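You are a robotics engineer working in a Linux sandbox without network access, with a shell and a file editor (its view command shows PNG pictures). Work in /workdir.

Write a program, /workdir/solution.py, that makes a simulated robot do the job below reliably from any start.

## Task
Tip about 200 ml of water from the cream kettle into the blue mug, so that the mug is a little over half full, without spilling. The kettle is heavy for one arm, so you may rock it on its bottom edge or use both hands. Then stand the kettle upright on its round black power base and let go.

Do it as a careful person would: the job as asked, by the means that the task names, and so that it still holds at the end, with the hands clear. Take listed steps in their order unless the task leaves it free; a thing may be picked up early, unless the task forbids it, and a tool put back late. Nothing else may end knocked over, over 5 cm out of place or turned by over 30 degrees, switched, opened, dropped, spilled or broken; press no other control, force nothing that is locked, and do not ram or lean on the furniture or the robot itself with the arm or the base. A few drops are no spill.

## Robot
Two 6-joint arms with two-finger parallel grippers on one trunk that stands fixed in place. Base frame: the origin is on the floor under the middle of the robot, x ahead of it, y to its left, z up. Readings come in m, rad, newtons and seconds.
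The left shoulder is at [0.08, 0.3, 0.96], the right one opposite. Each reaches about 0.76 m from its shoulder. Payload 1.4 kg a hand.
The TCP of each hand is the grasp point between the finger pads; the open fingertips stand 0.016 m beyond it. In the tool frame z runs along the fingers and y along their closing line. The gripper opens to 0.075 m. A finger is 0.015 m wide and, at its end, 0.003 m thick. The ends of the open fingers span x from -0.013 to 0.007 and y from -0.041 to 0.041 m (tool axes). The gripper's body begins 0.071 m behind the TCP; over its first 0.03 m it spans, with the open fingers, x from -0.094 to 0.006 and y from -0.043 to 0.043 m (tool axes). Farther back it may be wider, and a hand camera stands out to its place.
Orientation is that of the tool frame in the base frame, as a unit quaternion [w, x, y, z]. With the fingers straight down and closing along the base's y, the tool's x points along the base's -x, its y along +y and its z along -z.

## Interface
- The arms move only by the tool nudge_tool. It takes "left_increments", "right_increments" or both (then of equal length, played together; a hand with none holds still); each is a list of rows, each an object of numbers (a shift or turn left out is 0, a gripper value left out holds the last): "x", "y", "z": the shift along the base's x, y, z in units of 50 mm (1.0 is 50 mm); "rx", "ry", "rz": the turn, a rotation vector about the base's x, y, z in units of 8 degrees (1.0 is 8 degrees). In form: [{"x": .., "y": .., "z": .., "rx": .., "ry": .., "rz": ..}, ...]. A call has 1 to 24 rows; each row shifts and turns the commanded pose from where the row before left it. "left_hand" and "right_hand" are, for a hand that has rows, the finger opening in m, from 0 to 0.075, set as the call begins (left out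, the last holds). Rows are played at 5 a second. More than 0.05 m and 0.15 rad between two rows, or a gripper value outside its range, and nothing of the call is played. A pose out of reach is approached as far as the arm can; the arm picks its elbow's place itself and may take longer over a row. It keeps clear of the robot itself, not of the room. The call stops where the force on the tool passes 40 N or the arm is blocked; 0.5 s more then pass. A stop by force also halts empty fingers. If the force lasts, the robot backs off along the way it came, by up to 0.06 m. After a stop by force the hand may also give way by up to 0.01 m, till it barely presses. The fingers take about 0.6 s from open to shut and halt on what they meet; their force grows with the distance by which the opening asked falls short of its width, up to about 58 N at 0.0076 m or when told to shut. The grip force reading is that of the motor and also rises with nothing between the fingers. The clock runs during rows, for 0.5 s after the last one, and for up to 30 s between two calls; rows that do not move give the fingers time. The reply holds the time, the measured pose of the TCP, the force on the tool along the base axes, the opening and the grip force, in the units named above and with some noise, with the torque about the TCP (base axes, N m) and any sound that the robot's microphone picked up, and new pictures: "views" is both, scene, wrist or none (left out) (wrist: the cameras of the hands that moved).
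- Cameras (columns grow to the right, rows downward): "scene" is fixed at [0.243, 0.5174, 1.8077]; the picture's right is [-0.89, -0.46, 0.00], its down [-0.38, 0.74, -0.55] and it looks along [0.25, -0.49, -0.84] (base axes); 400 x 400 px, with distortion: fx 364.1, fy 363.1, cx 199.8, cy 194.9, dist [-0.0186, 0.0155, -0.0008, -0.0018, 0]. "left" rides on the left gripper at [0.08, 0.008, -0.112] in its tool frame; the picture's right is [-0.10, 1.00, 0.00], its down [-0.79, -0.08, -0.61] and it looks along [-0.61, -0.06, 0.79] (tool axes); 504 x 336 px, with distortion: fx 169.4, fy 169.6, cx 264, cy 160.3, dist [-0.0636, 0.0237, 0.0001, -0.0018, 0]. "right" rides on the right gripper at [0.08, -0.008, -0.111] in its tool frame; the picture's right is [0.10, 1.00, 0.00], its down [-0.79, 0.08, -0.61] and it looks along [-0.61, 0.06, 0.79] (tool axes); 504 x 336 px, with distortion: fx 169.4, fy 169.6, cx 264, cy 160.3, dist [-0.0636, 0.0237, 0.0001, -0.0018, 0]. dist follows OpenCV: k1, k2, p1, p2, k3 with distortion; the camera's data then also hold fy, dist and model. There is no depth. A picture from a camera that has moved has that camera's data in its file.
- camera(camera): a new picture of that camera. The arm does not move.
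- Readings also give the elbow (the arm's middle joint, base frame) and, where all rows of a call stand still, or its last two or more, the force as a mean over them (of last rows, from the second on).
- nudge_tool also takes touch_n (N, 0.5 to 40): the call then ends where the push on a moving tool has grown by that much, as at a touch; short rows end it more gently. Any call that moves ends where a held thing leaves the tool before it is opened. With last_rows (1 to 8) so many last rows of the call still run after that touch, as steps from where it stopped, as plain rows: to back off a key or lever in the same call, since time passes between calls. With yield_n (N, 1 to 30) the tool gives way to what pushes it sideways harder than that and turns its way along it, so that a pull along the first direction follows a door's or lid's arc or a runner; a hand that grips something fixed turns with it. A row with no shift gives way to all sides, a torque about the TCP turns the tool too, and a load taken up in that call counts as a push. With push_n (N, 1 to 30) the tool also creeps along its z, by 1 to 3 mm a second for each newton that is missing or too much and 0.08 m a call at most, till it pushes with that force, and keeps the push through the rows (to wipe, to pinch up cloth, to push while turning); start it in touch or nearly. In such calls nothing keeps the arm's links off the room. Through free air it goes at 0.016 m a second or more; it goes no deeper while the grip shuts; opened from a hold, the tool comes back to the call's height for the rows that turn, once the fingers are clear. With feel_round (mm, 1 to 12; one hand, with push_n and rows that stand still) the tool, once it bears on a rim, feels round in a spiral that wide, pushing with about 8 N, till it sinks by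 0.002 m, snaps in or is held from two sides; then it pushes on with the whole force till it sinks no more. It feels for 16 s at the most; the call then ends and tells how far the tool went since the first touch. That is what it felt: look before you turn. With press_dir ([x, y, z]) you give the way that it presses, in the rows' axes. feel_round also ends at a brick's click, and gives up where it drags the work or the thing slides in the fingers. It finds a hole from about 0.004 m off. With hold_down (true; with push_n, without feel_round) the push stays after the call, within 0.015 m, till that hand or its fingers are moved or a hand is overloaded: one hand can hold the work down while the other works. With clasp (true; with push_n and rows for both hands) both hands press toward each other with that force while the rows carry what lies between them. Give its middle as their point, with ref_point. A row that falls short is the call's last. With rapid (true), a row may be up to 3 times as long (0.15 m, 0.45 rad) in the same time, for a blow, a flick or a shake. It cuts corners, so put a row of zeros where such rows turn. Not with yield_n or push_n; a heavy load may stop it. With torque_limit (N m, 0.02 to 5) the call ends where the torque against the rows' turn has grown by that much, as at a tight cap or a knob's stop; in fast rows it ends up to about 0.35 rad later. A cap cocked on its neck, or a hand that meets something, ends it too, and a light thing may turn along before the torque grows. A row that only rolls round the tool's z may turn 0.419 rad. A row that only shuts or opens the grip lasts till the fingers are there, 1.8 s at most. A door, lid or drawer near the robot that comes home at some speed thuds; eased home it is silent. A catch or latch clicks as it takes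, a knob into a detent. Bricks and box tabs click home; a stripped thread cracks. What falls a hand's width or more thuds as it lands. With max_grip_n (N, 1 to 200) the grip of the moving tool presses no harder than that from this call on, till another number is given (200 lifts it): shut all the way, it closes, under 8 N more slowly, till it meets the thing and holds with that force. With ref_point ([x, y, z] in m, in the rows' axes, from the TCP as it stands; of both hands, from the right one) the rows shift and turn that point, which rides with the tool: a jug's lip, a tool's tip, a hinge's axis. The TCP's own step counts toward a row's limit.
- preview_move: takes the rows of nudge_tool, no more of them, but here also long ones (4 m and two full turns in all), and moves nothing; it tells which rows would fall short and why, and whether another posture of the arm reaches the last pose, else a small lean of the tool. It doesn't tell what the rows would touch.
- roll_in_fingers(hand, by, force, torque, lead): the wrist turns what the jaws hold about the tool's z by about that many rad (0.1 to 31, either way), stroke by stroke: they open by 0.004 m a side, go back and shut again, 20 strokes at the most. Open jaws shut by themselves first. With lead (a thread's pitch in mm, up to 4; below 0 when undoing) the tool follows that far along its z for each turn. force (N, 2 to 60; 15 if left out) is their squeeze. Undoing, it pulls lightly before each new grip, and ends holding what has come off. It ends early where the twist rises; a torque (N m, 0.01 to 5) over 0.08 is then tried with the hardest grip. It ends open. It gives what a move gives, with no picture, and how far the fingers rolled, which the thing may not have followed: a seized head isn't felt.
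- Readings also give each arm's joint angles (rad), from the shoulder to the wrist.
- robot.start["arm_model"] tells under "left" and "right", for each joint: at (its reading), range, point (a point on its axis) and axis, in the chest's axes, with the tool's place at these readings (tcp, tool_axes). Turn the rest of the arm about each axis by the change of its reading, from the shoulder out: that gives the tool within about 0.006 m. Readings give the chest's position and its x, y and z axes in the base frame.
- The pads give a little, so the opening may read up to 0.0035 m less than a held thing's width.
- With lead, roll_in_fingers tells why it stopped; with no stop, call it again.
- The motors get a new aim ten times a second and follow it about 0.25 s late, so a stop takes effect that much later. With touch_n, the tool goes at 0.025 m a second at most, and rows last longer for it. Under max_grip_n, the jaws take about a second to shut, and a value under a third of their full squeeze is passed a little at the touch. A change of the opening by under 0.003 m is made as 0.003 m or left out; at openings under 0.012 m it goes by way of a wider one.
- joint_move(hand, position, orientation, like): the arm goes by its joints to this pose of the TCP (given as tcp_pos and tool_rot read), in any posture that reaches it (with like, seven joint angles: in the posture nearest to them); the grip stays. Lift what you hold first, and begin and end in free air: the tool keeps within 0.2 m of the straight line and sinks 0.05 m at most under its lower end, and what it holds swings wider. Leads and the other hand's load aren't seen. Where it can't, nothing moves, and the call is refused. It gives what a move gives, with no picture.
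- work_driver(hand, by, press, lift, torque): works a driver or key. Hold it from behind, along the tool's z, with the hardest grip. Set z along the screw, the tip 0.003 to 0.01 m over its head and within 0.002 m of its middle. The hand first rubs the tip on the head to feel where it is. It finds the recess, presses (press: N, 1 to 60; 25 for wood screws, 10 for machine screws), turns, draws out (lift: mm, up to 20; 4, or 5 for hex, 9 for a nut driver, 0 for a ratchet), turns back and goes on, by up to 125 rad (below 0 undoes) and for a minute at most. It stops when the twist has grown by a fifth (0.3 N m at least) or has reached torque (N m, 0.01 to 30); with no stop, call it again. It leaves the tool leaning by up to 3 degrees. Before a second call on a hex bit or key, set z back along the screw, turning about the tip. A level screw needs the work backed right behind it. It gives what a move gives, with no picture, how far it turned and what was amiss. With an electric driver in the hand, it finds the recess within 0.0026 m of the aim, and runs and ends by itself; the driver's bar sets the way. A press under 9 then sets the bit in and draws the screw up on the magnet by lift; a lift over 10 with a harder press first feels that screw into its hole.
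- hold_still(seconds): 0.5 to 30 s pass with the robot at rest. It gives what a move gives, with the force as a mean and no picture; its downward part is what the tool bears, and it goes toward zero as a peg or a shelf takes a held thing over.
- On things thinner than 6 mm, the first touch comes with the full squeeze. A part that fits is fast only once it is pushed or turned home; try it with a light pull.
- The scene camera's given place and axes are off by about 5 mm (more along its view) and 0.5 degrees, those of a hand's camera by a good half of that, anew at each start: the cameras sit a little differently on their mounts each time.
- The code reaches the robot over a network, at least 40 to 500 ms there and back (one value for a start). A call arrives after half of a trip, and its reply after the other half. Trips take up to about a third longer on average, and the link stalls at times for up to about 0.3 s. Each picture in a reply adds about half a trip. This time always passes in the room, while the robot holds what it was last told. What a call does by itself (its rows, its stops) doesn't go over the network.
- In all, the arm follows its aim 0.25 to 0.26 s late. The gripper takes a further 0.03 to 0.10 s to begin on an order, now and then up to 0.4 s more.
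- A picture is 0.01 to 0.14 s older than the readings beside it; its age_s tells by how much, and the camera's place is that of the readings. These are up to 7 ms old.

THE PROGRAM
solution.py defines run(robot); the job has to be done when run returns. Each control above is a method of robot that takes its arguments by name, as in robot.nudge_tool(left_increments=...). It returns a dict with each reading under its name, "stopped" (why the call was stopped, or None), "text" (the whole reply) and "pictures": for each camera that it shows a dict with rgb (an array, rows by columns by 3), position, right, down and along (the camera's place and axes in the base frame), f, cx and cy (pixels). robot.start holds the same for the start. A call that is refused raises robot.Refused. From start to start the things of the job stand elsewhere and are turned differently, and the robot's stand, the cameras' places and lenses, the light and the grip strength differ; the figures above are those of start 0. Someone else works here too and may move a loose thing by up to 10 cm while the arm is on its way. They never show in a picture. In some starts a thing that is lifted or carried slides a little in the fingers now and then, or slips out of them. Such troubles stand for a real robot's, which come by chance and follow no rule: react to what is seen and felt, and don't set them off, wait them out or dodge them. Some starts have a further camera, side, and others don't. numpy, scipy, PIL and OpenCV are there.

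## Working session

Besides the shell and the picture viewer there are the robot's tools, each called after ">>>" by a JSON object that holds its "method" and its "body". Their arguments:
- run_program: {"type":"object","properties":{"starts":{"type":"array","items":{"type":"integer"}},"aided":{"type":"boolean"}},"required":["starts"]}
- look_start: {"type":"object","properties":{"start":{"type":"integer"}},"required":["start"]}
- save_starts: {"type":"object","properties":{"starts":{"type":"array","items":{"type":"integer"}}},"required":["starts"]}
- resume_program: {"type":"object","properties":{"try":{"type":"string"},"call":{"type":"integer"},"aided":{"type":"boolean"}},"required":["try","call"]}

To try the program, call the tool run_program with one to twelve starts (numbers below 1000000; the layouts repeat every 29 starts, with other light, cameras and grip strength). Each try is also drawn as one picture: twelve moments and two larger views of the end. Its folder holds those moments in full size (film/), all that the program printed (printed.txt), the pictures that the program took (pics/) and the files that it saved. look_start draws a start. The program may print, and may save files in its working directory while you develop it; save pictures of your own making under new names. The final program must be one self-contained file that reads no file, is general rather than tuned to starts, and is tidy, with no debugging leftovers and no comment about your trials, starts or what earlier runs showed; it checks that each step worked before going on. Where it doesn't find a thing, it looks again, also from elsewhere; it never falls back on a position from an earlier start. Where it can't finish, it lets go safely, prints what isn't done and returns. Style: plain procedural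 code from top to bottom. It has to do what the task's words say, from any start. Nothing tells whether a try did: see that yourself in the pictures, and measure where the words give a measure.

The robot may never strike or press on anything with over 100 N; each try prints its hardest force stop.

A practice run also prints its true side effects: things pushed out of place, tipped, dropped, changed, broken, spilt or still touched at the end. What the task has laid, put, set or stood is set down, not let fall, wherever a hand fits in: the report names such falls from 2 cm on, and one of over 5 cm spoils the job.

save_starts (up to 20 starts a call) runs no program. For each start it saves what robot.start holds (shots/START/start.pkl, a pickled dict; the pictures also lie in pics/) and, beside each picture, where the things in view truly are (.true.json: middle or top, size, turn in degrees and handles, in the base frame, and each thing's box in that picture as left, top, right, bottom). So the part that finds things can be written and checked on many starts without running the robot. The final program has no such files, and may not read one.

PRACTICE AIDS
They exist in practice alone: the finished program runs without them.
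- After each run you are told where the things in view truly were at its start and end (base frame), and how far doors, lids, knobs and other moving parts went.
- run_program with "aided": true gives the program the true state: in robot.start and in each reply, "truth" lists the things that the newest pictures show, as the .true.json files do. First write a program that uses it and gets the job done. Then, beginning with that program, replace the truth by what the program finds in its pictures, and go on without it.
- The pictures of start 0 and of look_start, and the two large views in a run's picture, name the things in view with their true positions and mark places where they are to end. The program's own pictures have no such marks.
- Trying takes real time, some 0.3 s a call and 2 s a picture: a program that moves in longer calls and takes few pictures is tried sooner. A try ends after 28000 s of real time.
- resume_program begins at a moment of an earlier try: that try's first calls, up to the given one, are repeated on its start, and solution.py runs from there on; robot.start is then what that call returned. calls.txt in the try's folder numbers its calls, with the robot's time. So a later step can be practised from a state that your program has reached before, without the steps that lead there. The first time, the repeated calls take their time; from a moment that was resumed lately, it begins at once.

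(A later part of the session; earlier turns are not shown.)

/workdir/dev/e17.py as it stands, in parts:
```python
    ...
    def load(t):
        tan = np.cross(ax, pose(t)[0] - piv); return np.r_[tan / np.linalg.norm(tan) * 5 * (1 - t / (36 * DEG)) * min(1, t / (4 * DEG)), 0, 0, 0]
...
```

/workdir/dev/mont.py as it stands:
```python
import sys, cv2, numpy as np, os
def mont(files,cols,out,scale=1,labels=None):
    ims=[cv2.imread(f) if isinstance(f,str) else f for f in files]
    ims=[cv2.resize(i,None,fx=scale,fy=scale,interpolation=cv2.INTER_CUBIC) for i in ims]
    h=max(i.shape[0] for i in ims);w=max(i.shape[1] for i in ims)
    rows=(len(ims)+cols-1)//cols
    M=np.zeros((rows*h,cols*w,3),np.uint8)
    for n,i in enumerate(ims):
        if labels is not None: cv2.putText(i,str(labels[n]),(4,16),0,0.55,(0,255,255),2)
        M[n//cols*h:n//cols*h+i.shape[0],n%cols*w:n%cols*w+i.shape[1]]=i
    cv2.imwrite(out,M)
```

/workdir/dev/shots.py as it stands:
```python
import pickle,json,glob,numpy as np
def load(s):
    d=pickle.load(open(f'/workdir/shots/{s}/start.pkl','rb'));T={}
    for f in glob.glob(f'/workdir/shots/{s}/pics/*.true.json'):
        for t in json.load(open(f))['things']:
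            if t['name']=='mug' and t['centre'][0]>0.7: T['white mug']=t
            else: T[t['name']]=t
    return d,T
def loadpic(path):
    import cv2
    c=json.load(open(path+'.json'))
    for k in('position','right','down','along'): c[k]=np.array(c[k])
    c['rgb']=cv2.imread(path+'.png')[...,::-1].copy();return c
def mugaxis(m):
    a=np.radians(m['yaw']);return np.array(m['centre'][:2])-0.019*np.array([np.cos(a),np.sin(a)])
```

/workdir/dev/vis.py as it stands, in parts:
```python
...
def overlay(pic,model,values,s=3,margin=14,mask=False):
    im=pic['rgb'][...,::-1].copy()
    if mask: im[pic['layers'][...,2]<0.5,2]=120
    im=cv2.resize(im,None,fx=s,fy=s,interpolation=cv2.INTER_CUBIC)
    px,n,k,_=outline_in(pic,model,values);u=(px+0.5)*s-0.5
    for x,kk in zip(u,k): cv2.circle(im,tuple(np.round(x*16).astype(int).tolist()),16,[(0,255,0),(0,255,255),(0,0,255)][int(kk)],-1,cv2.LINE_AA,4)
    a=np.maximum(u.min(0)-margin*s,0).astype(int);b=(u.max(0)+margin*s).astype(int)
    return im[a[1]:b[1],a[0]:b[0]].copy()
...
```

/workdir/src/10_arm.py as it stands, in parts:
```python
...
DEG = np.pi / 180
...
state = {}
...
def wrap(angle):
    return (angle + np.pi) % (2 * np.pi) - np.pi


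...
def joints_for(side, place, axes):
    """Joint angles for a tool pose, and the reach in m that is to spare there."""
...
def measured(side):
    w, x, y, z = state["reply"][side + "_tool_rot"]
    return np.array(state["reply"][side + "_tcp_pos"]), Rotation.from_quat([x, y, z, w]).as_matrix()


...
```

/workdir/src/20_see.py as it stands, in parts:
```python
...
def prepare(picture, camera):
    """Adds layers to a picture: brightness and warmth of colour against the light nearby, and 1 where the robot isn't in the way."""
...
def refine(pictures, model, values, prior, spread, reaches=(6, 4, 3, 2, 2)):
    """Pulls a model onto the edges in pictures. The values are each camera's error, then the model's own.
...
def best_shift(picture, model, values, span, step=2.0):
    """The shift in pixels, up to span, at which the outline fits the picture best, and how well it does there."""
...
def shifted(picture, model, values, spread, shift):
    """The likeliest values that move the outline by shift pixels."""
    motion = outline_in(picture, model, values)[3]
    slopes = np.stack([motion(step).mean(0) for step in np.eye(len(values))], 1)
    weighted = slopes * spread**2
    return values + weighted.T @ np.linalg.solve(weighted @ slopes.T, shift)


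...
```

```bash
cd /workdir && cat src/30_plan.py src/dbg.py dev/common.py dev/mk.sh
```

```text
# Places on the kettle, in its own axes, and its weight with the water in N.
TOE, LIP = np.array([0.08, 0, 0]), np.array([0.0767, 0, 0.196])
BAR, KNOB = np.array([-0.1225, 0, 0.14]), np.array([0.013, 0, 0.212])
MIDDLE_OF_MASS, WEIGHT = np.array([-0.004, 0, 0.085]), 14.0

# Balls (x, y, z, radius) that cover a hand in its tool axes and the kettle in its own.
HAND_BALLS = np.array([[-0.003, 0, 0, 0.02], [-0.025, 0, -0.035, 0.04], [-0.044, 0, -0.09, 0.062],
                       [-0.044, 0, -0.15, 0.05], [0.07, 0, -0.115, 0.035], [0.025, 0, -0.13, 0.03]])
KETTLE_BALLS = np.array([[0, 0, 0.04, 0.09], [0, 0, 0.11, 0.08], [0, 0, 0.175, 0.07], [0.06, 0, 0.185, 0.025],
                         [-0.11, 0, 0.06, 0.035], [-0.11, 0, 0.15, 0.04]])
CAMERA_PLACE = {"left": np.array([0.08, 0.008, -0.112]), "right": np.array([0.08, -0.008, -0.111])}
OTHER = {"left": "right", "right": "left"}


def kettle_with(local, point, spout, tilt):
    """The kettle's origin and axes when a place on it is at point."""
    axes = kettle_axes(spout, tilt)
    return point - axes @ local, axes


def hand_on(origin, axes):
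    """The hand's pose that goes with a pose of the held kettle."""
    place, tool = state["grasp"]
    return origin + axes @ place, axes @ tool


def held_kettle(side):
    place, tool = state["grasp"]
    point, axes = actual(side)
    axes = axes @ tool.T
    return point - axes @ place, axes


def carrying_load(origin, axes, weight=WEIGHT):
    lever = axes @ (MIDDLE_OF_MASS - state["grasp"][0])
    return np.r_[weight * UP, np.cross(lever, weight * UP)]


def sag(side, origin, axes):
    """How far the hand hangs from its command when it carries the kettle in this pose."""
    joints = joints_to(side, *hand_on(origin, axes))[0]
    extra = give(side, joints, carrying_load(origin, axes))
    return np.linalg.norm(pose_for(side, joints + extra + DROOP)[0] - pose_for(side, joints)[0])


def placed(balls, origin, axes):
    return np.c_[origin + balls[:, :3] @ axes.T, balls[:, 3]]


def arm_balls(side, place, axes):
    points = arm_points(side, joints_for(side, place, axes)[0])[0]
    links = np.vstack([np.linspace(a, b, 5) for a, b in zip(points[:3], points[1:4])])
    return np.vstack([placed(HAND_BALLS, place, axes), np.c_[links, np.full(len(links), 0.045)]])


def gap(first, second):
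    return (np.linalg.norm(first[:, None, :3] - second[None, :, :3], axis=2) - first[:, None, 3] - second[None, :, 3]).min()


def pouring_pose(mug, spout, tilt):
    """The lip is over the mug's near half, as low as it can be with the foot clear of what lies on the bench."""
    drop = (kettle_axes(spout, tilt) @ (LIP - TOE))[2]
    lip = np.r_[mug[:2], max(BENCH + 0.125, BENCH + 0.085 + drop)] - 0.012 * unit(spout)
    return kettle_with(LIP, lip, spout, tilt)


def pouring_cost(side, mug, spout):
    """Low where the arm sags little, has room to move and is far from its wrist's limits."""
    worst = 0
    for tilt in np.array([45, 65, 85]) * DEG:
        kettle = pouring_pose(mug, spout, tilt)
        joints, spare = joints_to(side, *hand_on(*kettle))
        room = np.minimum(joints - JOINT_LOW, JOINT_HIGH - joints).min()
        balls = placed(KETTLE_BALLS, *kettle)
        worst = max(worst, sag(side, *kettle) + 0.15 * max(abs(joints[4]) - 60 * DEG, 0) + 0.5 * max(12 * DEG - room, 0)
                    + 2 * max(0.03 - spare, 0) + max(0.13 - (balls[:, 0] - balls[:, 3]).min(), 0))
    return worst


def pouring_way(side, mug):
    """The best bearing for the spout, and its cost."""
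    spouts = bearing(np.r_[mug[:2], 0] - SHOULDER[side]) + np.arange(-20, 121, 4) * DEG
    costs = [pouring_cost(side, mug, spout) for spout in spouts]
    return spouts[np.argmin(costs)], min(costs)


def watching_pose(side, mug, spout):
    """A pose from which this hand's camera looks into the mug and at the lip, clear of the kettle and the other arm."""
    sweep = [pouring_pose(mug, spout, tilt * DEG) for tilt in (45, 65, 85)]
    busy = np.vstack([np.vstack([placed(KETTLE_BALLS, *pose), arm_balls(OTHER[side], *hand_on(*pose))]) for pose in sweep])
    rim = np.r_[mug[:2], BENCH + 0.095]
    random, best = np.random.default_rng(0), (-np.inf, None)
    centre, width = np.r_[bearing(rim - SHOULDER[side]) + np.pi, 0.85, 0.22, 0, 0.6, 0], np.array([1.2, 0.15, 0.03, 0.6, 0.4, 1.3])
    for trial in range(2400):
        around, elevation, distance, heading, pitch, roll = choice = centre + width * random.standard_normal(6)
        eye = rim + distance * (np.cos(elevation) * unit(around) + np.sin(elevation) * UP)
        axes = hand(bearing(rim - SHOULDER[side]) + heading, pitch, roll)
        place = eye - axes @ CAMERA_PLACE[side]
        sight = (rim - eye) @ axes / distance
        upward, sideways = np.arctan2(sight[0], sight[2]) + 37.7 * DEG, np.arcsin(sight[1])
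        balls = arm_balls(side, place, axes)
        lowest = (balls[:6, 2] - balls[:6, 3]).min()
        score = (10 * min(spare_reach(side, place, axes) - 0.02, 0) + 20 * min(gap(balls, busy) - 0.05, 0)
                 + 20 * min(lowest - BENCH - 0.13, 0) + 20 * min(gap(balls, np.r_[rim, 0.06][None]) - 0.04, 0)
                 - 3 * abs(distance - 0.17) - abs(elevation - 48 * DEG) - 0.3 * abs(abs(wrap(around - spout)) - 80 * DEG)
                 - 2 * abs(upward - 24 * DEG) - 0.5 * max(abs(sideways) - 15 * DEG, 0) - 2 * max(abs(sideways) - 30 * DEG, 0))
        if score > best[0]:
            best, kept = (score, (place, axes)), choice
        if trial >= 1000 and trial % 200 == 0:
            centre, width = kept, 0.6 * width
    state["dbg"] = (best[0], kept)
    return best[1]


import pickle
np.set_printoptions(precision=3, suppress=True, linewidth=170)
LOG = []; FITS = []
def fmt(v, n=1): return '[' + ' '.join(f'{x:.{n}f}' for x in v) + ']'
def truth():
    T = {}
    for t in state["reply"].get("truth", []):
        if t['name'] == 'mug' and t['centre'][0] > 0.72: continue
        T[t['name']] = t
    return T
def true_kettle():
    k = truth()['kettle']; a = k['yaw'] * DEG
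    return np.r_[k['centre'][:2], 0.876] - 0.0315 * unit(a), a
def true_pose():
    T = truth(); A, B = [], []
    for n, key, p in (('kettle', 'centre', (-0.0315, 0, 0.098)), ('kettle', 'handles', (-0.1255, 0, 0.113)), ('kettle lid', 'pivot', (-0.0617, 0, 0.199)),
                      ('kettle lid', 'centre', (-0.0037, -0.0005, 0.199)), ('kettle switch', 'pivot', (-0.036, 0.0625, 0.022)), ('kettle switch', 'centre', (-0.0555, 0.0963, 0.022))):
        if n in T and (key == 'pivot' or abs(T[n].get('now', 0)) < 0.5): A.append(p); B.append(np.reshape(T[n][key], -1))
    if len(A) < 2: return None
    if len(A) == 2:
        k = T['kettle']; K = kettle_axes((k['yaw'] + 180) * DEG, k['tilt'] * DEG); return B[0] - K @ A[0], K
    A, B = np.array(A), np.array(B); K = Rotation.align_vectors(B - B.mean(0), A - A.mean(0))[0].as_matrix()
    return B.mean(0) - K @ A.mean(0), K
def angles(K):
    y = K[:, 1]; sp = bearing(y) - np.pi / 2; M = about('z', -sp) @ K
    return np.array([wrap(sp), np.arctan2(M[0, 2], M[0, 0]), np.arcsin(y[2])]) / DEG
def true_mug():
    k = truth()['mug']; a = k['yaw'] * DEG
    return np.r_[k['centre'][:2], 0.86] - 0.019 * unit(a), a
def say(side, tag=''):
    r = state["reply"]; p, R = actual(side); w = sent(side); T = truth()
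    LOG.append((tag, side, w, state[side]['told'], {k: v for k, v in r.items() if k != 'pictures'})); pickle.dump(LOG, open('log.pkl', 'wb'))
    s = f"{tag:6s} {r['clock']:.0f} {side[0]} p={fmt(p,3)} ypr={fmt(Rotation.from_matrix(R@LEVEL_HAND.T).as_euler('ZYX')/DEG,0)} e={fmt((p-w[0])*1000,0)} r={fmt(turn_of(R@w[1].T)/DEG,0)} w={grip_width(side)*1000:.1f}"
    k = T.get('kettle')
    if k: s += f" K{fmt(true_kettle()[0][:2],3)} y{k['yaw']:.0f} t{k['tilt']}"
    k = T.get('kettle base')
    if k: s += f" B{fmt(k['centre'][:2],3)} y{k['yaw']:.0f}"
    k = T.get('mug')
    if k: s += f" M{fmt(true_mug()[0][:2],3)} y{k['yaw']:.0f} z{k['foot_top_z'][0]} t{k['tilt']}"
    for n in ('kettle', 'mug'):
        x = {a: v for a, v in T.get(n, {}).items() if a not in ('name', 'centre', 'size', 'yaw', 'tilt', 'foot_top_z', 'handles', 'box')}
        if x: s += f' {x}'
    for n in ('kettle lid', 'kettle switch'):
        if n in T and abs(T[n]['now']) > 0.5: s += f" {n[7:]}{T[n]['now']}"
    print(s)
def snap(robot, cam):
    r = robot.camera(camera=cam)
    if 'truth' in r: state["reply"] = {**state["reply"], 'truth': r['truth']}
    return r["pictures"][cam]
STATES = {}
RESUMED = None
class Spy:
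    def __init__(self, robot):
        self.robot, self.start, self.Refused, self.n = robot, robot.start, robot.Refused, RESUMED[0] if RESUMED else 0
    def __getattr__(self, name):
        def call(*a, **k):
            r = getattr(self.robot, name)(*a, **k); self.n += 1
            STATES[self.n] = pickle.dumps({k: v for k, v in state.items() if k not in ('reply', 'pictures')} | {'reply': {k: v for k, v in (r if 'clock' in r and 'left_tcp_pos' in r else state['reply']).items() if k != 'pictures'}})
            pickle.dump(STATES, open('states.pkl', 'wb'))
            return r
        return call
def begin(robot):
    state["reply"] = robot.start
    if RESUMED: state.update(pickle.loads(RESUMED[1]))
    else:
        for side in SHOULDER: restart_from_here(side)
    return Spy(robot)

def knob_of(c, a):
    k = c - 0.013 * unit(a); k[2] = 1.088
    return k
def knob_pose(side, knob, off):
    h = bearing(knob - SHOULDER[side]) + off
    for p in np.arange(5, -8.5, -1) * DEG:
        R = hand(h, p); place = knob - 0.002 * R[:, 2]
        if spare_reach(side, place, R) > 0.006: break
    return place, R
def span(side, knob):
    for off in np.arange(32, -1, -2) * DEG:
        if spare_reach(side, *knob_pose(side, knob, off)) > 0.003: break
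    return off
def relax(robot, side):
    p, R = actual(side); w = sent(side)
    follow(robot, side, [(np.r_[p[:2], w[0][2]], w[1])] * 2)
def drag(robot, side, d):
    p, R = sent(side); u = d / np.linalg.norm(d); n = int(np.linalg.norm(d) / 0.004) + 1
    follow(robot, side, [(p + d * k / n, R) for k in range(1, n + 1)], loads=[np.r_[min(k, 4) * 1.2 * u - 1.5 * UP, 0, 0, 0] for k in range(1, n + 1)])
    follow(robot, side, [sent(side)] * 2)
def raise_arms(robot):
    for side in SHOULDER:
        p = measured(side)[0]
        move(robot, side, np.r_[p[:2], max(p[2], 0.98)])
        move(robot, side, np.r_[0.36, SHOULDER[side][1], 1.12], hand(0, 50 * DEG))
def aided_turn(robot, side, shift, want):
    c0, a0 = true_kettle()
    knob = knob_of(c0, a0); p, R = knob_pose(side, knob, 0)
    move(robot, side, p - 0.09 * R[:, 2] + 0.035 * UP, R, opening=0.06)
    move(robot, side, p + 0.025 * UP, step=0.015); move(robot, side, p - 0.008 * UP, step=0.008)
    set_fingers(robot, side, 0.0); relax(robot, side)
    if np.linalg.norm(shift) > 0: drag(robot, side, shift * (1 + 0.0075 / np.linalg.norm(shift)))
    for stroke in range(5):
        c, a = true_kettle(); left = wrap(want - a)
        if left < 3 * DEG: break
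        knob = knob_of(c, a); half = min(span(side, knob), left / 2)
        set_fingers(robot, side, 0.04, rows=2)
        p, R = knob_pose(side, knob, -half); p = p - 0.004 * UP
        follow(robot, side, line(side, p, R))
        set_fingers(robot, side, 0.0, rows=4); relax(robot, side)
        p, R = sent(side); c = p + 0.013 * unit(a) + 0.002 * R[:, 2]
        n = int(2 * half / (3 * DEG)) + 1
        Q = [about('z', 2 * half * k / n) for k in range(1, n + 1)]
        follow(robot, side, [(c + q @ (p - c), q @ R) for q in Q] + [(c + Q[-1] @ (p - c), Q[-1] @ R)], loads=[np.r_[0, 0, 0, 0, 0, 0.3]] * n + [np.zeros(6)])
    set_fingers(robot, side, 0.06, rows=3)
    p, R = sent(side); move(robot, side, p + 0.035 * UP - 0.02 * R[:, 2], step=0.015); move(robot, side, p + 0.04 * UP - 0.12 * R[:, 2])


def lag_now(side): return np.linalg.norm(state[side]['told'][0] - measured(side)[0]) * 1000
def tell(robot, side, tag, cam='scene'):
    pic = snap(robot, cam); o, K = held_kettle(side); t = true_pose(); j = joints_for(side, *measured(side))[0]
    s = f"{tag} #{robot.n} lag={lag_now(side):.0f} e={fmt((actual(side)[0]-sent(side)[0])*1000,0)} dj={fmt((j-state[side]['joints'])/DEG)} ang={fmt(angles(K))} w={grip_width(side)*1000:.1f}"
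    if t: s += f" true ang={fmt(angles(t[1]))} dlip={fmt((t[0]+t[1]@LIP-o-K@LIP)*1000,0)} dtoe={fmt((t[0]+t[1]@TOE-o-K@TOE)*1000,0)}"
    LOG.append((tag, side, sent(side), state[side]['told'], {k: v for k, v in state['reply'].items() if k != 'pictures'}, t, state.get('grasp'), state[side]['error'])); pickle.dump(LOG, open('log.pkl', 'wb'))
    print(s); return pic
def rock_load(origin, axes, tilt, W=14.5):
    p = hand_on(origin, axes)[0]; piv = origin + axes @ TOE; ax = axes[:, 1]
    need = -np.cross(origin + axes @ MIDDLE_OF_MASS - piv, -W * UP) @ ax
    tan = np.cross(ax, p - piv)
    return np.r_[tan / (tan @ tan) * need * min(1, tilt / (4 * DEG)), 0, 0, 0]
#!/bin/sh
# mk.sh NAME [RUN CALL [KEY]]
cd /workdir; cat $(ls src/[1-8]*.py) src/dbg.py dev/common.py dev/$1.py > solution.py
[ -n "$2" ] && python -c "
import pickle;print('\\nRESUMED =',repr(($3,pickle.load(open('runs/$2/states.pkl','rb'))[${4:-$3}])))" >> solution.py
python -c "import ast;ast.parse(open('solution.py').read())"
```

```bash
cd /workdir && for f in e21 e22 e23; do echo "## $f"; cat dev/$f.py; done; for f in vis level fits m crop srch; do echo "## $f"; cat dev/$f.py; done; ls runs/038_start1 runs/037_start6 | head -40
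```

```text
## e21
def carry(robot, side, poses, loads=None):
    return follow(robot, side, [hand_on(*x) for x in poses], loads=loads or [carrying_load(*x) for x in poses])
def run(robot):
    robot = begin(robot); snap(robot, 'scene'); side = 'left'
    c, a = true_kettle(); phi = a + np.pi; K0 = kettle_axes(phi); p0, R0 = actual(side)
    state['grasp'] = (K0.T @ (p0 - c), K0.T @ R0); piv = c + K0 @ TOE; state['rock'] = (piv, phi); G = state['grasp'][0]
    mug = np.r_[true_mug()[0][:2], true_mug()[1]]; spout, cost = pouring_way(side, mug); state['pour'] = (mug, spout); print('G', G, 'spout', spout / DEG, cost)
    t = 20 * DEG
    T = np.linspace(0, t, 9)[1:]; P = [kettle_with(TOE, piv, phi, x) for x in T]
    carry(robot, side, P, [rock_load(*x, t) for x, t in zip(P, T)]); tell(robot, side, 'rocked')
    start = hand_on(*P[-1])[0]; goal = hand_on(*pouring_pose(mug, spout, 45 * DEG))[0] + 0.06 * UP
    P, L = [], []; L0 = rock_load(*kettle_with(TOE, piv, phi, t), t)
    for k in range(1, 23):
        s = np.clip((k - 6) / 15, 0, 1); s = s * s * (3 - 2 * s); up = np.interp(k, [2, 7, 14], [0, 0.25, 1])
        P.append(kettle_with(G, start + (goal - start) * [s, s, up], phi + (spout - phi) * s, t + (45 * DEG - t) * s)); w = min(k / 4, 1)
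        L.append(w * carrying_load(*P[-1]) + (1 - w) * L0)
    ok = carry(robot, side, P, L); tell(robot, side, 'hop')
    if not ok: return
    p, R = watching_pose('right', mug, spout); print(state['dbg'])
    move(robot, 'right', p, R, opening=0.0); tell(robot, side, 'watch', 'right')
    carry(robot, side, [pouring_pose(mug, spout, x * DEG) for x in (47, 49, 51, 53, 55)]); tell(robot, side, 't55'); snap(robot, 'right')
    carry(robot, side, [pouring_pose(mug, spout, x * DEG) for x in (57, 59, 61, 63)]); tell(robot, side, 't63'); snap(robot, 'right')
## e22
def carry(robot, side, poses, loads=None):
    return follow(robot, side, [hand_on(*x) for x in poses], loads=loads or [carrying_load(*x) for x in poses])
def run(robot):
    robot = begin(robot); side = 'left'; mug, spout = state['pour']
    off = np.zeros(3); dt = 0; dl = 0
    def go(t, n=2):
        o, K = pouring_pose(mug, spout, t * DEG); lip = o + K @ LIP
        K2 = kettle_axes(spout, t * DEG + dt, dl)
        return carry(robot, side, [(lip + off - K2 @ LIP, K2)] * n), lip
    t = 63
    for k in range(3):
        snap(robot, 'scene'); o, K = true_pose(); w, Kw = pouring_pose(mug, spout, t * DEG)
        miss = w + Kw @ LIP - o - K @ LIP; off += 0.8 * miss; dt += 0.7 * (t - angles(K)[1]) * DEG
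        print('miss', fmt(miss * 1000, 0)); go(t)
    tell(robot, side, 'al'); snap(robot, 'right')
    for t in (65, 67, 69, 70, 71, 72, 73, 74, 75, 76, 77, 78):
        ok, lip = go(t); robot.hold_still(seconds=0.7); snap(robot, 'right'); snap(robot, 'scene'); o, K = true_pose()
        print(t, robot.n, fmt(angles(held_kettle(side)[1])), fmt(angles(K)), fmt((o + K @ LIP - lip) * 1000, 0), truth().get('kettle lid', {}).get('now'))
    for t in (74, 70, 66, 62): go(t)
    snap(robot, 'right'); tell(robot, side, 'end')
## e23
def run(robot):
    robot = begin(robot); snap(robot, 'scene'); side = 'left'
    c, a = true_kettle(); raise_arms(robot); h = bearing(c - SHOULDER[side]); D = []
    for back, z, dh, pit, roll, az in ((0.2, 1.12, 0, 45, 0, 0), (0.16, 1.12, 0, 25, 0, 0), (0.16, 1.05, 0, 25, 0, 0), (0.18, 1.03, 0, 5, 0, 0), (0.18, 1.05, 30, 25, 0, 20), (0.18, 1.05, -30, 25, 0, -20),
                                       (0.2, 1.05, -25, 25, 0, 25), (0.2, 1.05, -20, 20, 60, 0), (0.2, 1.05, 20, 20, -60, 0), (0.2, 1.07, -40, 15, 100, 0), (0.2, 1.07, 40, 15, -100, 0),
                                       (0.3, 1.1, 0, 45, 0, 0), (0.3, 1.1, 45, 30, 0, 10), (0.3, 1.1, -45, 30, 0, -10), (0.25, 1.2, 0, 65, 0, 0), (0.2, 1.12, 0, 45, 0, 0)):
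        p = c - back * unit(h + az * DEG); p[2] = z; R = hand(h + dh * DEG, pit * DEG, roll * DEG)
        if spare_reach(side, p, R) < 0.005: print('skip', back, z, dh, pit, roll); continue
        move(robot, side, p, R); pic = snap(robot, side)
        D.append((pic, dict(state['reply']), state[side]['way'].copy())); D[-1][1].pop('pictures', None)
    pickle.dump((D, c, a), open('looks.pkl', 'wb'))
## vis
import sys,glob,pickle,json,os; sys.path.insert(0,'/workdir/dev')
for f in sorted(glob.glob('/workdir/src/[1-3]*.py')): exec(compile(open(f).read(),f,'exec'))
from shots import load,loadpic
from mont import mont
np.set_printoptions(precision=4,suppress=True,linewidth=170)
def tk(T):
    k=T['kettle'];a=k['yaw']*DEG;return np.r_[np.array(k['centre'][:2])-0.0315*unit(a)[:2],wrap(a+np.pi),0,0]
def tm(T):
    k=T['mug'];a=k['yaw']*DEG;return np.r_[np.array(k['centre'][:2])-0.019*unit(a)[:2],a]
def wristpic(path,width=0.075):
    "a saved wrist picture; the hand's pose is rebuilt from the camera's"
    c=loadpic(path);side=path.split('_')[-1];sg=1 if side=='left' else -1
    M=np.array([[-0.10*sg,1,0],[-0.79,-0.08*sg,-0.61],[-0.61,-0.06*sg,0.79]]).T
    u,_,v=np.linalg.svd(np.c_[c['right'],c['down'],c['along']]@M.T);R=u@v
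    p=c['position']-R@[0.08,0.008*sg,-0.112];q=Rotation.from_matrix(R).as_quat()
    other='right' if sg==1 else 'left'
    state['reply']={side+'_tcp_pos':p,side+'_tool_rot':q[[3,0,1,2]],side+'_grip_width':width,other+'_tcp_pos':[0.0,-0.7*sg,0.8],other+'_tool_rot':[0,0,1,0],other+'_grip_width':0.075}
    return prepare(c,side)
def overlay(pic,model,values,s=3,margin=14,mask=False):
    im=pic['rgb'][...,::-1].copy()
    if mask: im[pic['layers'][...,2]<0.5,2]=120
    im=cv2.resize(im,None,fx=s,fy=s,interpolation=cv2.INTER_CUBIC)
    px,n,k,_=outline_in(pic,model,values);u=(px+0.5)*s-0.5
    for x,kk in zip(u,k): cv2.circle(im,tuple(np.round(x*16).astype(int).tolist()),16,[(0,255,0),(0,255,255),(0,0,255)][int(kk)],-1,cv2.LINE_AA,4)
    a=np.maximum(u.min(0)-margin*s,0).astype(int);b=(u.max(0)+margin*s).astype(int)
    return im[a[1]:b[1],a[0]:b[0]].copy()
for _s in SHOULDER: state[_s]={'error':np.zeros(6)}
## level
exec(open('/workdir/dev/vis.py').read().replace('[12]*','[1-3]*'))
def wall(pic,values,r=0.035):
    eye=pic['pivot']+values[3:6]+turn(values[:3])@(pic['position']-pic['pivot']); m=np.r_[values[6:8],BENCH]
    a=bearing(m-eye)+np.linspace(-1.4,1.4,41); z=np.arange(0.004,0.092,0.001)
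    P=m+np.stack([r*np.cos(a)[None]+0*z[:,None],r*np.sin(a)[None]+0*z[:,None],z[:,None]+0*a[None]],-1)
    k=(m[2]+0.095-P[...,2])/(eye[2]-P[...,2]); C=P+k[...,None]*(eye-P); vis=np.hypot(*(C-m)[...,:2].transpose(2,0,1))<0.033
    g=cv2.GaussianBlur(pic['rgb'].astype(np.float32),(0,0),0.6)
    v=sample(g,project(pic,as_read(pic,P,values)))
    return z,v,vis
if __name__=='__main__':
  ims=[];ov=[]
  for cam in ('right','scene'):
    v=None
    for f in sorted(glob.glob(f'/workdir/runs/037_start6/pics/*_{cam}.png'))[-9:]:
        if cam=='right': pic=wristpic(f[:-4],0.0)
        else:
            pic=prepare(loadpic(f[:-4]),'scene')
        prior=np.r_[np.zeros(6),0.369,0.174,48*DEG]; spread=np.r_[[3*DEG]*3,[0.01]*3,0,0,0] if cam=='right' else np.r_[[0.5*DEG]*3,[0.005]*3,0,0,0]
        if cam=='scene': pic['layers'][...,2]=1
        if v is None:
            v=slide_into_place(pic,standing_mug,prior,spread,30 if cam=='right' else 6)
            v,q,s=refine(pic,standing_mug,v,prior,spread); print(v,q,s); ov.append(overlay(pic,standing_mug,v,4))
        z,w,vis=wall(pic,v); g=w.mean(2); d=np.where(vis[2:]&vis[:-2],g[:-2]-g[2:],np.nan)
        prof=np.nan_to_num(np.nanmedian(d,1))*((~np.isnan(d)).sum(1)>10); k=np.argmax(prof); print(f[-13:],round(z[k+1]*1000),prof[k].round(1),np.sort(prof[np.abs(np.arange(len(prof))-k)>5])[-1].round(1))
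        ims.append(cv2.resize((np.clip(w*2,0,255)*vis[...,None])[::-1,:,::-1].astype(np.uint8),None,fx=4,fy=4,interpolation=cv2.INTER_NEAREST))
  mont(ims,9,'/workdir/view/a.png',1,['']*18); mont(ov,2,'/workdir/view/b.png',1,['',''])
## fits
exec(open('/workdir/dev/vis.py').read())
for f in sorted(glob.glob('/workdir/src/[4-8]*.py')): exec(compile(open(f).read(),f,'exec'))
ov=[];lab=[];scale=float(os.environ.get('S',1.6));cols=int(os.environ.get('C',2))
for a in sys.argv[1:]:
    run,_,sel=a.partition(':')
    F=pickle.load(open(f'/workdir/runs/{run}/fits.pkl','rb'))
    for i in (map(int,sel.split(',')) if sel else range(len(F))):
        pics,name,v,prior,spread=F[i]
        if isinstance(pics,dict): pics=[pics]
        for k,pic in enumerate(pics):
            ov.append(overlay(pic,globals()[name],np.r_[v[6*k:6*k+6],v[6*len(pics):]],scale*(1 if pic['f']<250 else 1.6),40,mask='M' in os.environ));lab.append(f'{run}:{i}')
mont(ov,cols,'/workdir/view/a.png',1,lab)
## m
import sys,glob,os,cv2
sys.path.insert(0,'/workdir/dev')
from mont import mont
# usage: m.py out cols scale files...
out,cols,scale=sys.argv[1],int(sys.argv[2]),float(sys.argv[3]);fs=sys.argv[4:]
mont(fs,cols,f'/workdir/view/{out}.png',scale,[os.path.basename(f)[:-4] for f in fs])
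## crop
import sys,os,cv2
sys.path.insert(0,'/workdir/dev')
from mont import mont
# crop.py out cols scale x0 y0 x1 y1 files
out,cols,scale=sys.argv[1],int(sys.argv[2]),float(sys.argv[3]);x0,y0,x1,y1=map(int,sys.argv[4:8]);fs=sys.argv[8:]
mont([cv2.imread(f)[y0:y1,x0:x1] for f in fs],cols,f'/workdir/view/{out}.png',scale,[os.path.basename(f)[:3] for f in fs])
## srch
exec(open('/workdir/dev/vis.py').read())
import time
DBG=len(sys.argv)>2
ov=[]
for s in (map(int,sys.argv[2:]) if DBG else range(40)):
    d,T=load(s); state['reply']=d; cam=sys.argv[1]
    if cam not in d['pictures']: continue
    pic=prepare(d['pictures'][cam],cam); t=time.time()
    k=search(pic,standing_kettle,kettle_likeness,(0.003,0.003)); qk=state.pop('q',(0,0,0)); m=search(pic,standing_mug,mug_likeness); qm=state.pop('q',(0,0,0))
    f=lambda v,w:'none' if v is None else f'{(v[:2]-w[:2])*1000} {wrap(v[2]-w[2])/DEG:.0f}'
    np.set_printoptions(precision=0); print(s,f(k,tk(T)),'l%.2f q%.2f m%.0f'%qk,'|',f(m,tm(T)),'l%.2f q%.2f m%.0f'%qm,f'{time.time()-t:.1f}s'); np.set_printoptions(precision=3)
runs/037_start6:
calls.txt
film
film.png
log.pkl
pics
printed.txt
solution.py
states.pkl

runs/038_start1:
calls.txt
film
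film.png
looks.pkl
pics
printed.txt
solution.py
states.pkl
```

```bash
cd /workdir && cat > dev/looks.py <<'E'
exec(open('/workdir/dev/vis.py').read())
OUT={}
ov=[]
for s in (1,2,6,12):
    D,c,a=pickle.load(open(f'/workdir/runs/038_start{s}/looks.pkl','rb'))
    for i,(raw,rep,way) in enumerate(D):
        state['reply']=rep; pic=prepare(raw,'left')
        prior=np.r_[np.zeros(6),c[:2],wrap(a+np.pi),0,0]
        spread=np.r_[[4*DEG]*3,[0.015]*3,0,0,0,0.002,0.002]
        best=None
        for span in (20,45):
            v=shifted(pic,standing_kettle,prior,spread,best_shift(pic,standing_kettle,prior,span)[0])
            v,q,ins=refine([pic],standing_kettle,v,prior,spread,(10,8,6,4,3,2,2))
            if best is None or q[0]>best[1]: best=(v,q[0],ins[0])
        v,q,ins=best
        j=joints_for('left',*measured('left'))[0]
        R=measured('left')[1]
        print(s,i,'j',np.round(j/DEG).astype(int),'rot',(v[:3]/DEG).round(1),'tool',(R.T@v[:3]/DEG).round(1),'sh',(v[3:6]*1000).round(0),'q%.2f s%.2f'%(q,ins))
        OUT[s,i]=(v,q,j,way)
        if s==int(sys.argv[1]): ov.append(cv2.resize(overlay(pic,standing_kettle,v,2,30),(400,400)))
pickle.dump(OUT,open('/workdir/view/lookfits.pkl','wb'))
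mont(ov,4,'/workdir/view/a.png',1,[str(i) for i in range(len(ov))])
E
python dev/looks.py 1
```

```text
1 0 j [-16  27  62  25   0   0] rot [ 0.8  4.9 -0.3] tool [ 0.6  5.  -0.4] sh [ 17.  10. -12.] q0.33 s0.69
1 1 j [-17  25  81   9   0   0] rot [ 2.5  7.2 -0.2] tool [0.1 7.6 0.4] sh [ 10.  10. -30.] q0.80 s0.83
1 2 j [-17  19 113 -37   0   1] rot [1.7 3.2 0.8] tool [-0.8  3.6  0.6] sh [ 27.   2. -10.] q0.53 s0.61
1 3 j [-32  33  67  23  40 -23] rot [ 3.7  5.7 -1.1] tool [-1.1  4.7  4.9] sh [  7.  17. -26.] q0.81 s0.83
1 4 j [ -1  33  67  23 -41  23] rot [0.7 6.4 0.7] tool [ 1.1  4.9 -4.1] sh [  7.  -2. -23.] q0.85 s0.86
1 5 j [-20  23  83  10 -19   9] rot [ 1.7  2.9 -1.8] tool [1.9 3.3 0.2] sh [18. 14. -9.] q0.46 s0.58
1 6 j [-14  13 106  -8 -21  68] rot [ 0.8  5.9 -0.2] tool [ 5.1  1.6 -2.6] sh [ 15.   3. -33.] q0.79 s0.77
1 7 j [-19  12 106  -7  21 -68] rot [ 2.8  6.3 -1.1] tool [-5.4  3.   3.4] sh [ 11.   9. -36.] q0.74 s0.78
1 8 j [-16  10  75  49   0   0] rot [1.9 8.6 0.6] tool [ 0.1  8.8 -0.9] sh [  9.   6. -11.] q0.86 s1.00
1 9 j [-37  18  70  56  52 -48] rot [ 3.3  6.  -0.8] tool [-2.2  3.7  5.4] sh [  2.  20. -16.] q0.85 s0.80
1 10 j [  5  18  71  56 -52  48] rot [-1.   5.5 -0.4] tool [ 3.   1.8 -4.3] sh [  6.   2. -15.] q0.87 s0.83
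2 0 j [-16  27  62  25   0   0] rot [-0.7  1.8  1.4] tool [-0.8  1.5 -1.7] sh [16.  4. -9.] q0.22 s0.66
2 1 j [-16  26  81   9   0   0] rot [ 1.3  6.  -0.3] tool [ 0.5  6.1 -0.3] sh [ 15.   8. -24.] q0.69 s0.81
2 2 j [-16  19 113 -36   0   0] rot [1.1 6.4 0.5] tool [-0.4  6.5 -0.8] sh [ 18.   4. -23.] q0.56 s0.79
2 3 j [-32  33  66  24  40 -23] rot [2.3 3.9 0.4] tool [-1.7  3.2  2.7] sh [ 11.  12. -18.] q0.80 s0.80
2 4 j [ -1  33  66  24 -40  23] rot [0.7 6.6 0.5] tool [ 1.4  5.1 -4.1] sh [ 13.  -7. -19.] q0.79 s0.81
2 5 j [-20  24  83  10 -19   9] rot [ 0.5  3.1 -0.6] tool [ 1.2  2.7 -1.3] sh [ 13.   7. -14.] q0.52 s0.60
2 6 j [-14  13 106  -7 -21  68] rot [-0.4  5.5 -0.1] tool [ 4.3  1.  -3.3] sh [ 14.  -2. -31.] q0.79 s0.77
2 7 j [-19  12 106  -7  21 -68] rot [1.8 4.4 0.7] tool [-4.4  0.9  1.7] sh [ 15.   9. -30.] q0.69 s0.69
2 8 j [-16  10  75  49   0   0] rot [2.  7.6 2.2] tool [-1.4  7.8 -1.7] sh [15.  0. -7.] q0.87 s1.00
2 9 j [-37  18  70  57  52 -48] rot [2.4 2.9 0.3] tool [-2.   1.4  2.9] sh [  7.  18. -11.] q0.87 s0.85
2 10 j [  5  18  70  56 -52  48] rot [-0.6  5.9 -0.8] tool [ 3.4  2.3 -4.3] sh [ 10.   3. -15.] q0.88 s0.82
6 0 j [-14  22  68  24   0   0] rot [ 1.6 -3.1  0. ] tool [-1.  -2.6  2.1] sh [ -6.   7. -15.] q0.60 s0.72
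6 1 j [-15  21  87   8   0   0] rot [ 3.1  1.1 -0.2] tool [-1.   1.9  2.6] sh [  3.   5. -10.] q0.76 s0.76
6 2 j [-15  15 118 -38   0   0] rot [2.6 1.2 0.4] tool [-0.5  1.9  2.2] sh [  6.   5. -12.] q0.66 s0.75
6 3 j [-31  28  74  22  40 -24] rot [ 4.3  1.8 -0.1] tool [-1.8  0.6  4.2] sh [-2.  3. -4.] q0.73 s0.82
6 4 j [  2  28  74  21 -41  24] rot [ 2.8  0.8 -0.4] tool [-0.2  2.5  1.5] sh [ 5. -2. -7.] q0.85 s0.82
6 5 j [-18  19  88   9 -19   9] rot [ 2.9  0.4 -0.1] tool [-0.8  2.2  1.8] sh [ 1.  6. -7.] q0.66 s0.66
6 6 j [-12   9 110  -8 -21  68] rot [ 4.4  2.8 -0.2] tool [3.9 2.8 2. ] sh [2. 2. 3.] q0.81 s0.86
6 7 j [-17   8 110  -8  21 -68] rot [ 4.5 -0.8  0.4] tool [ 0.1 -2.2  4. ] sh [ -1.   3. -19.] q0.65 s0.63
6 8 j [-14   6  80  49   0   0] rot [ 4.   4.2 -0.3] tool [-1.8  5.1  2.2] sh [ 8.  1. 12.] q0.77 s0.91
6 9 j [-37  14  74  57  53 -50] rot [ 4.6  1.  -0.3] tool [-1.9 -1.4  4. ] sh [-6.  1. -1.] q0.81 s0.90
6 10 j [  7  14  75  56 -52  49] rot [ 1.3 -0.2 -0.6] tool [0.1 1.  1.1] sh [-2.  5. -6.] q0.78 s0.87
12 0 j [-16  27  61  26   0   0] rot [-2.5 -3.7 -0.3] tool [ 0.8 -4.2 -1.1] sh [-9.  8. -9.] q0.75 s0.64
12 1 j [-16  26  80   9   0   0] rot [-0.3  1.2 -4.4] tool [4.2 1.1 1.3] sh [ 4. 15. -3.] q0.65 s0.78
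12 2 j [-16  19 113 -37   0   0] rot [-1.   1.  -0.3] tool [ 0.4  0.7 -1.2] sh [-4.  6. -6.] q0.68 s0.65
12 3 j [-32  33  67  23  40 -23] rot [-0.9  0.2  0. ] tool [ 0.3  0.5 -0.7] sh [-3.  3. -2.] q0.78 s0.81
12 4 j [ -1  33  67  23 -41  23] rot [ 0.2  1.4 -0.3] tool [ 0.6  1.1 -0.6] sh [ 1. -0. -1.] q0.82 s0.72
12 5 j [-20  23  83  10 -20   9] rot [-0.6  1.9 -0. ] tool [ 0.7  1.  -1.5] sh [-2.  5. -0.] q0.77 s0.63
12 6 j [-14  13 106  -7 -21  68] rot [-2.2  0.7 -1. ] tool [ 0.2 -1.8 -1.7] sh [ 0.  5. -6.] q0.76 s0.71
12 7 j [-19  12 106  -7  21 -68] rot [-0.  -0.9  0.3] tool [ 0.6 -0.7 -0.2] sh [-1. -0. -8.] q0.67 s0.64
12 8 j [-17  10  76  49   0   0] rot [-0.2  2.4  1. ] tool [-0.1  2.3 -1.4] sh [ 4. -1.  9.] q0.86 s1.00
12 9 j [-38  18  69  57  52 -48] rot [-1.4 -0.9  0.4] tool [ 0.5 -0.1 -1.7] sh [-10.   3.  -2.] q0.81 s0.92
12 10 j [  5  18  70  56 -52  48] rot [-1.9 -0.3 -0.1] tool [ 0.4 -1.8 -0.5] sh [-5. 10. -5.] q0.84 s0.91
```

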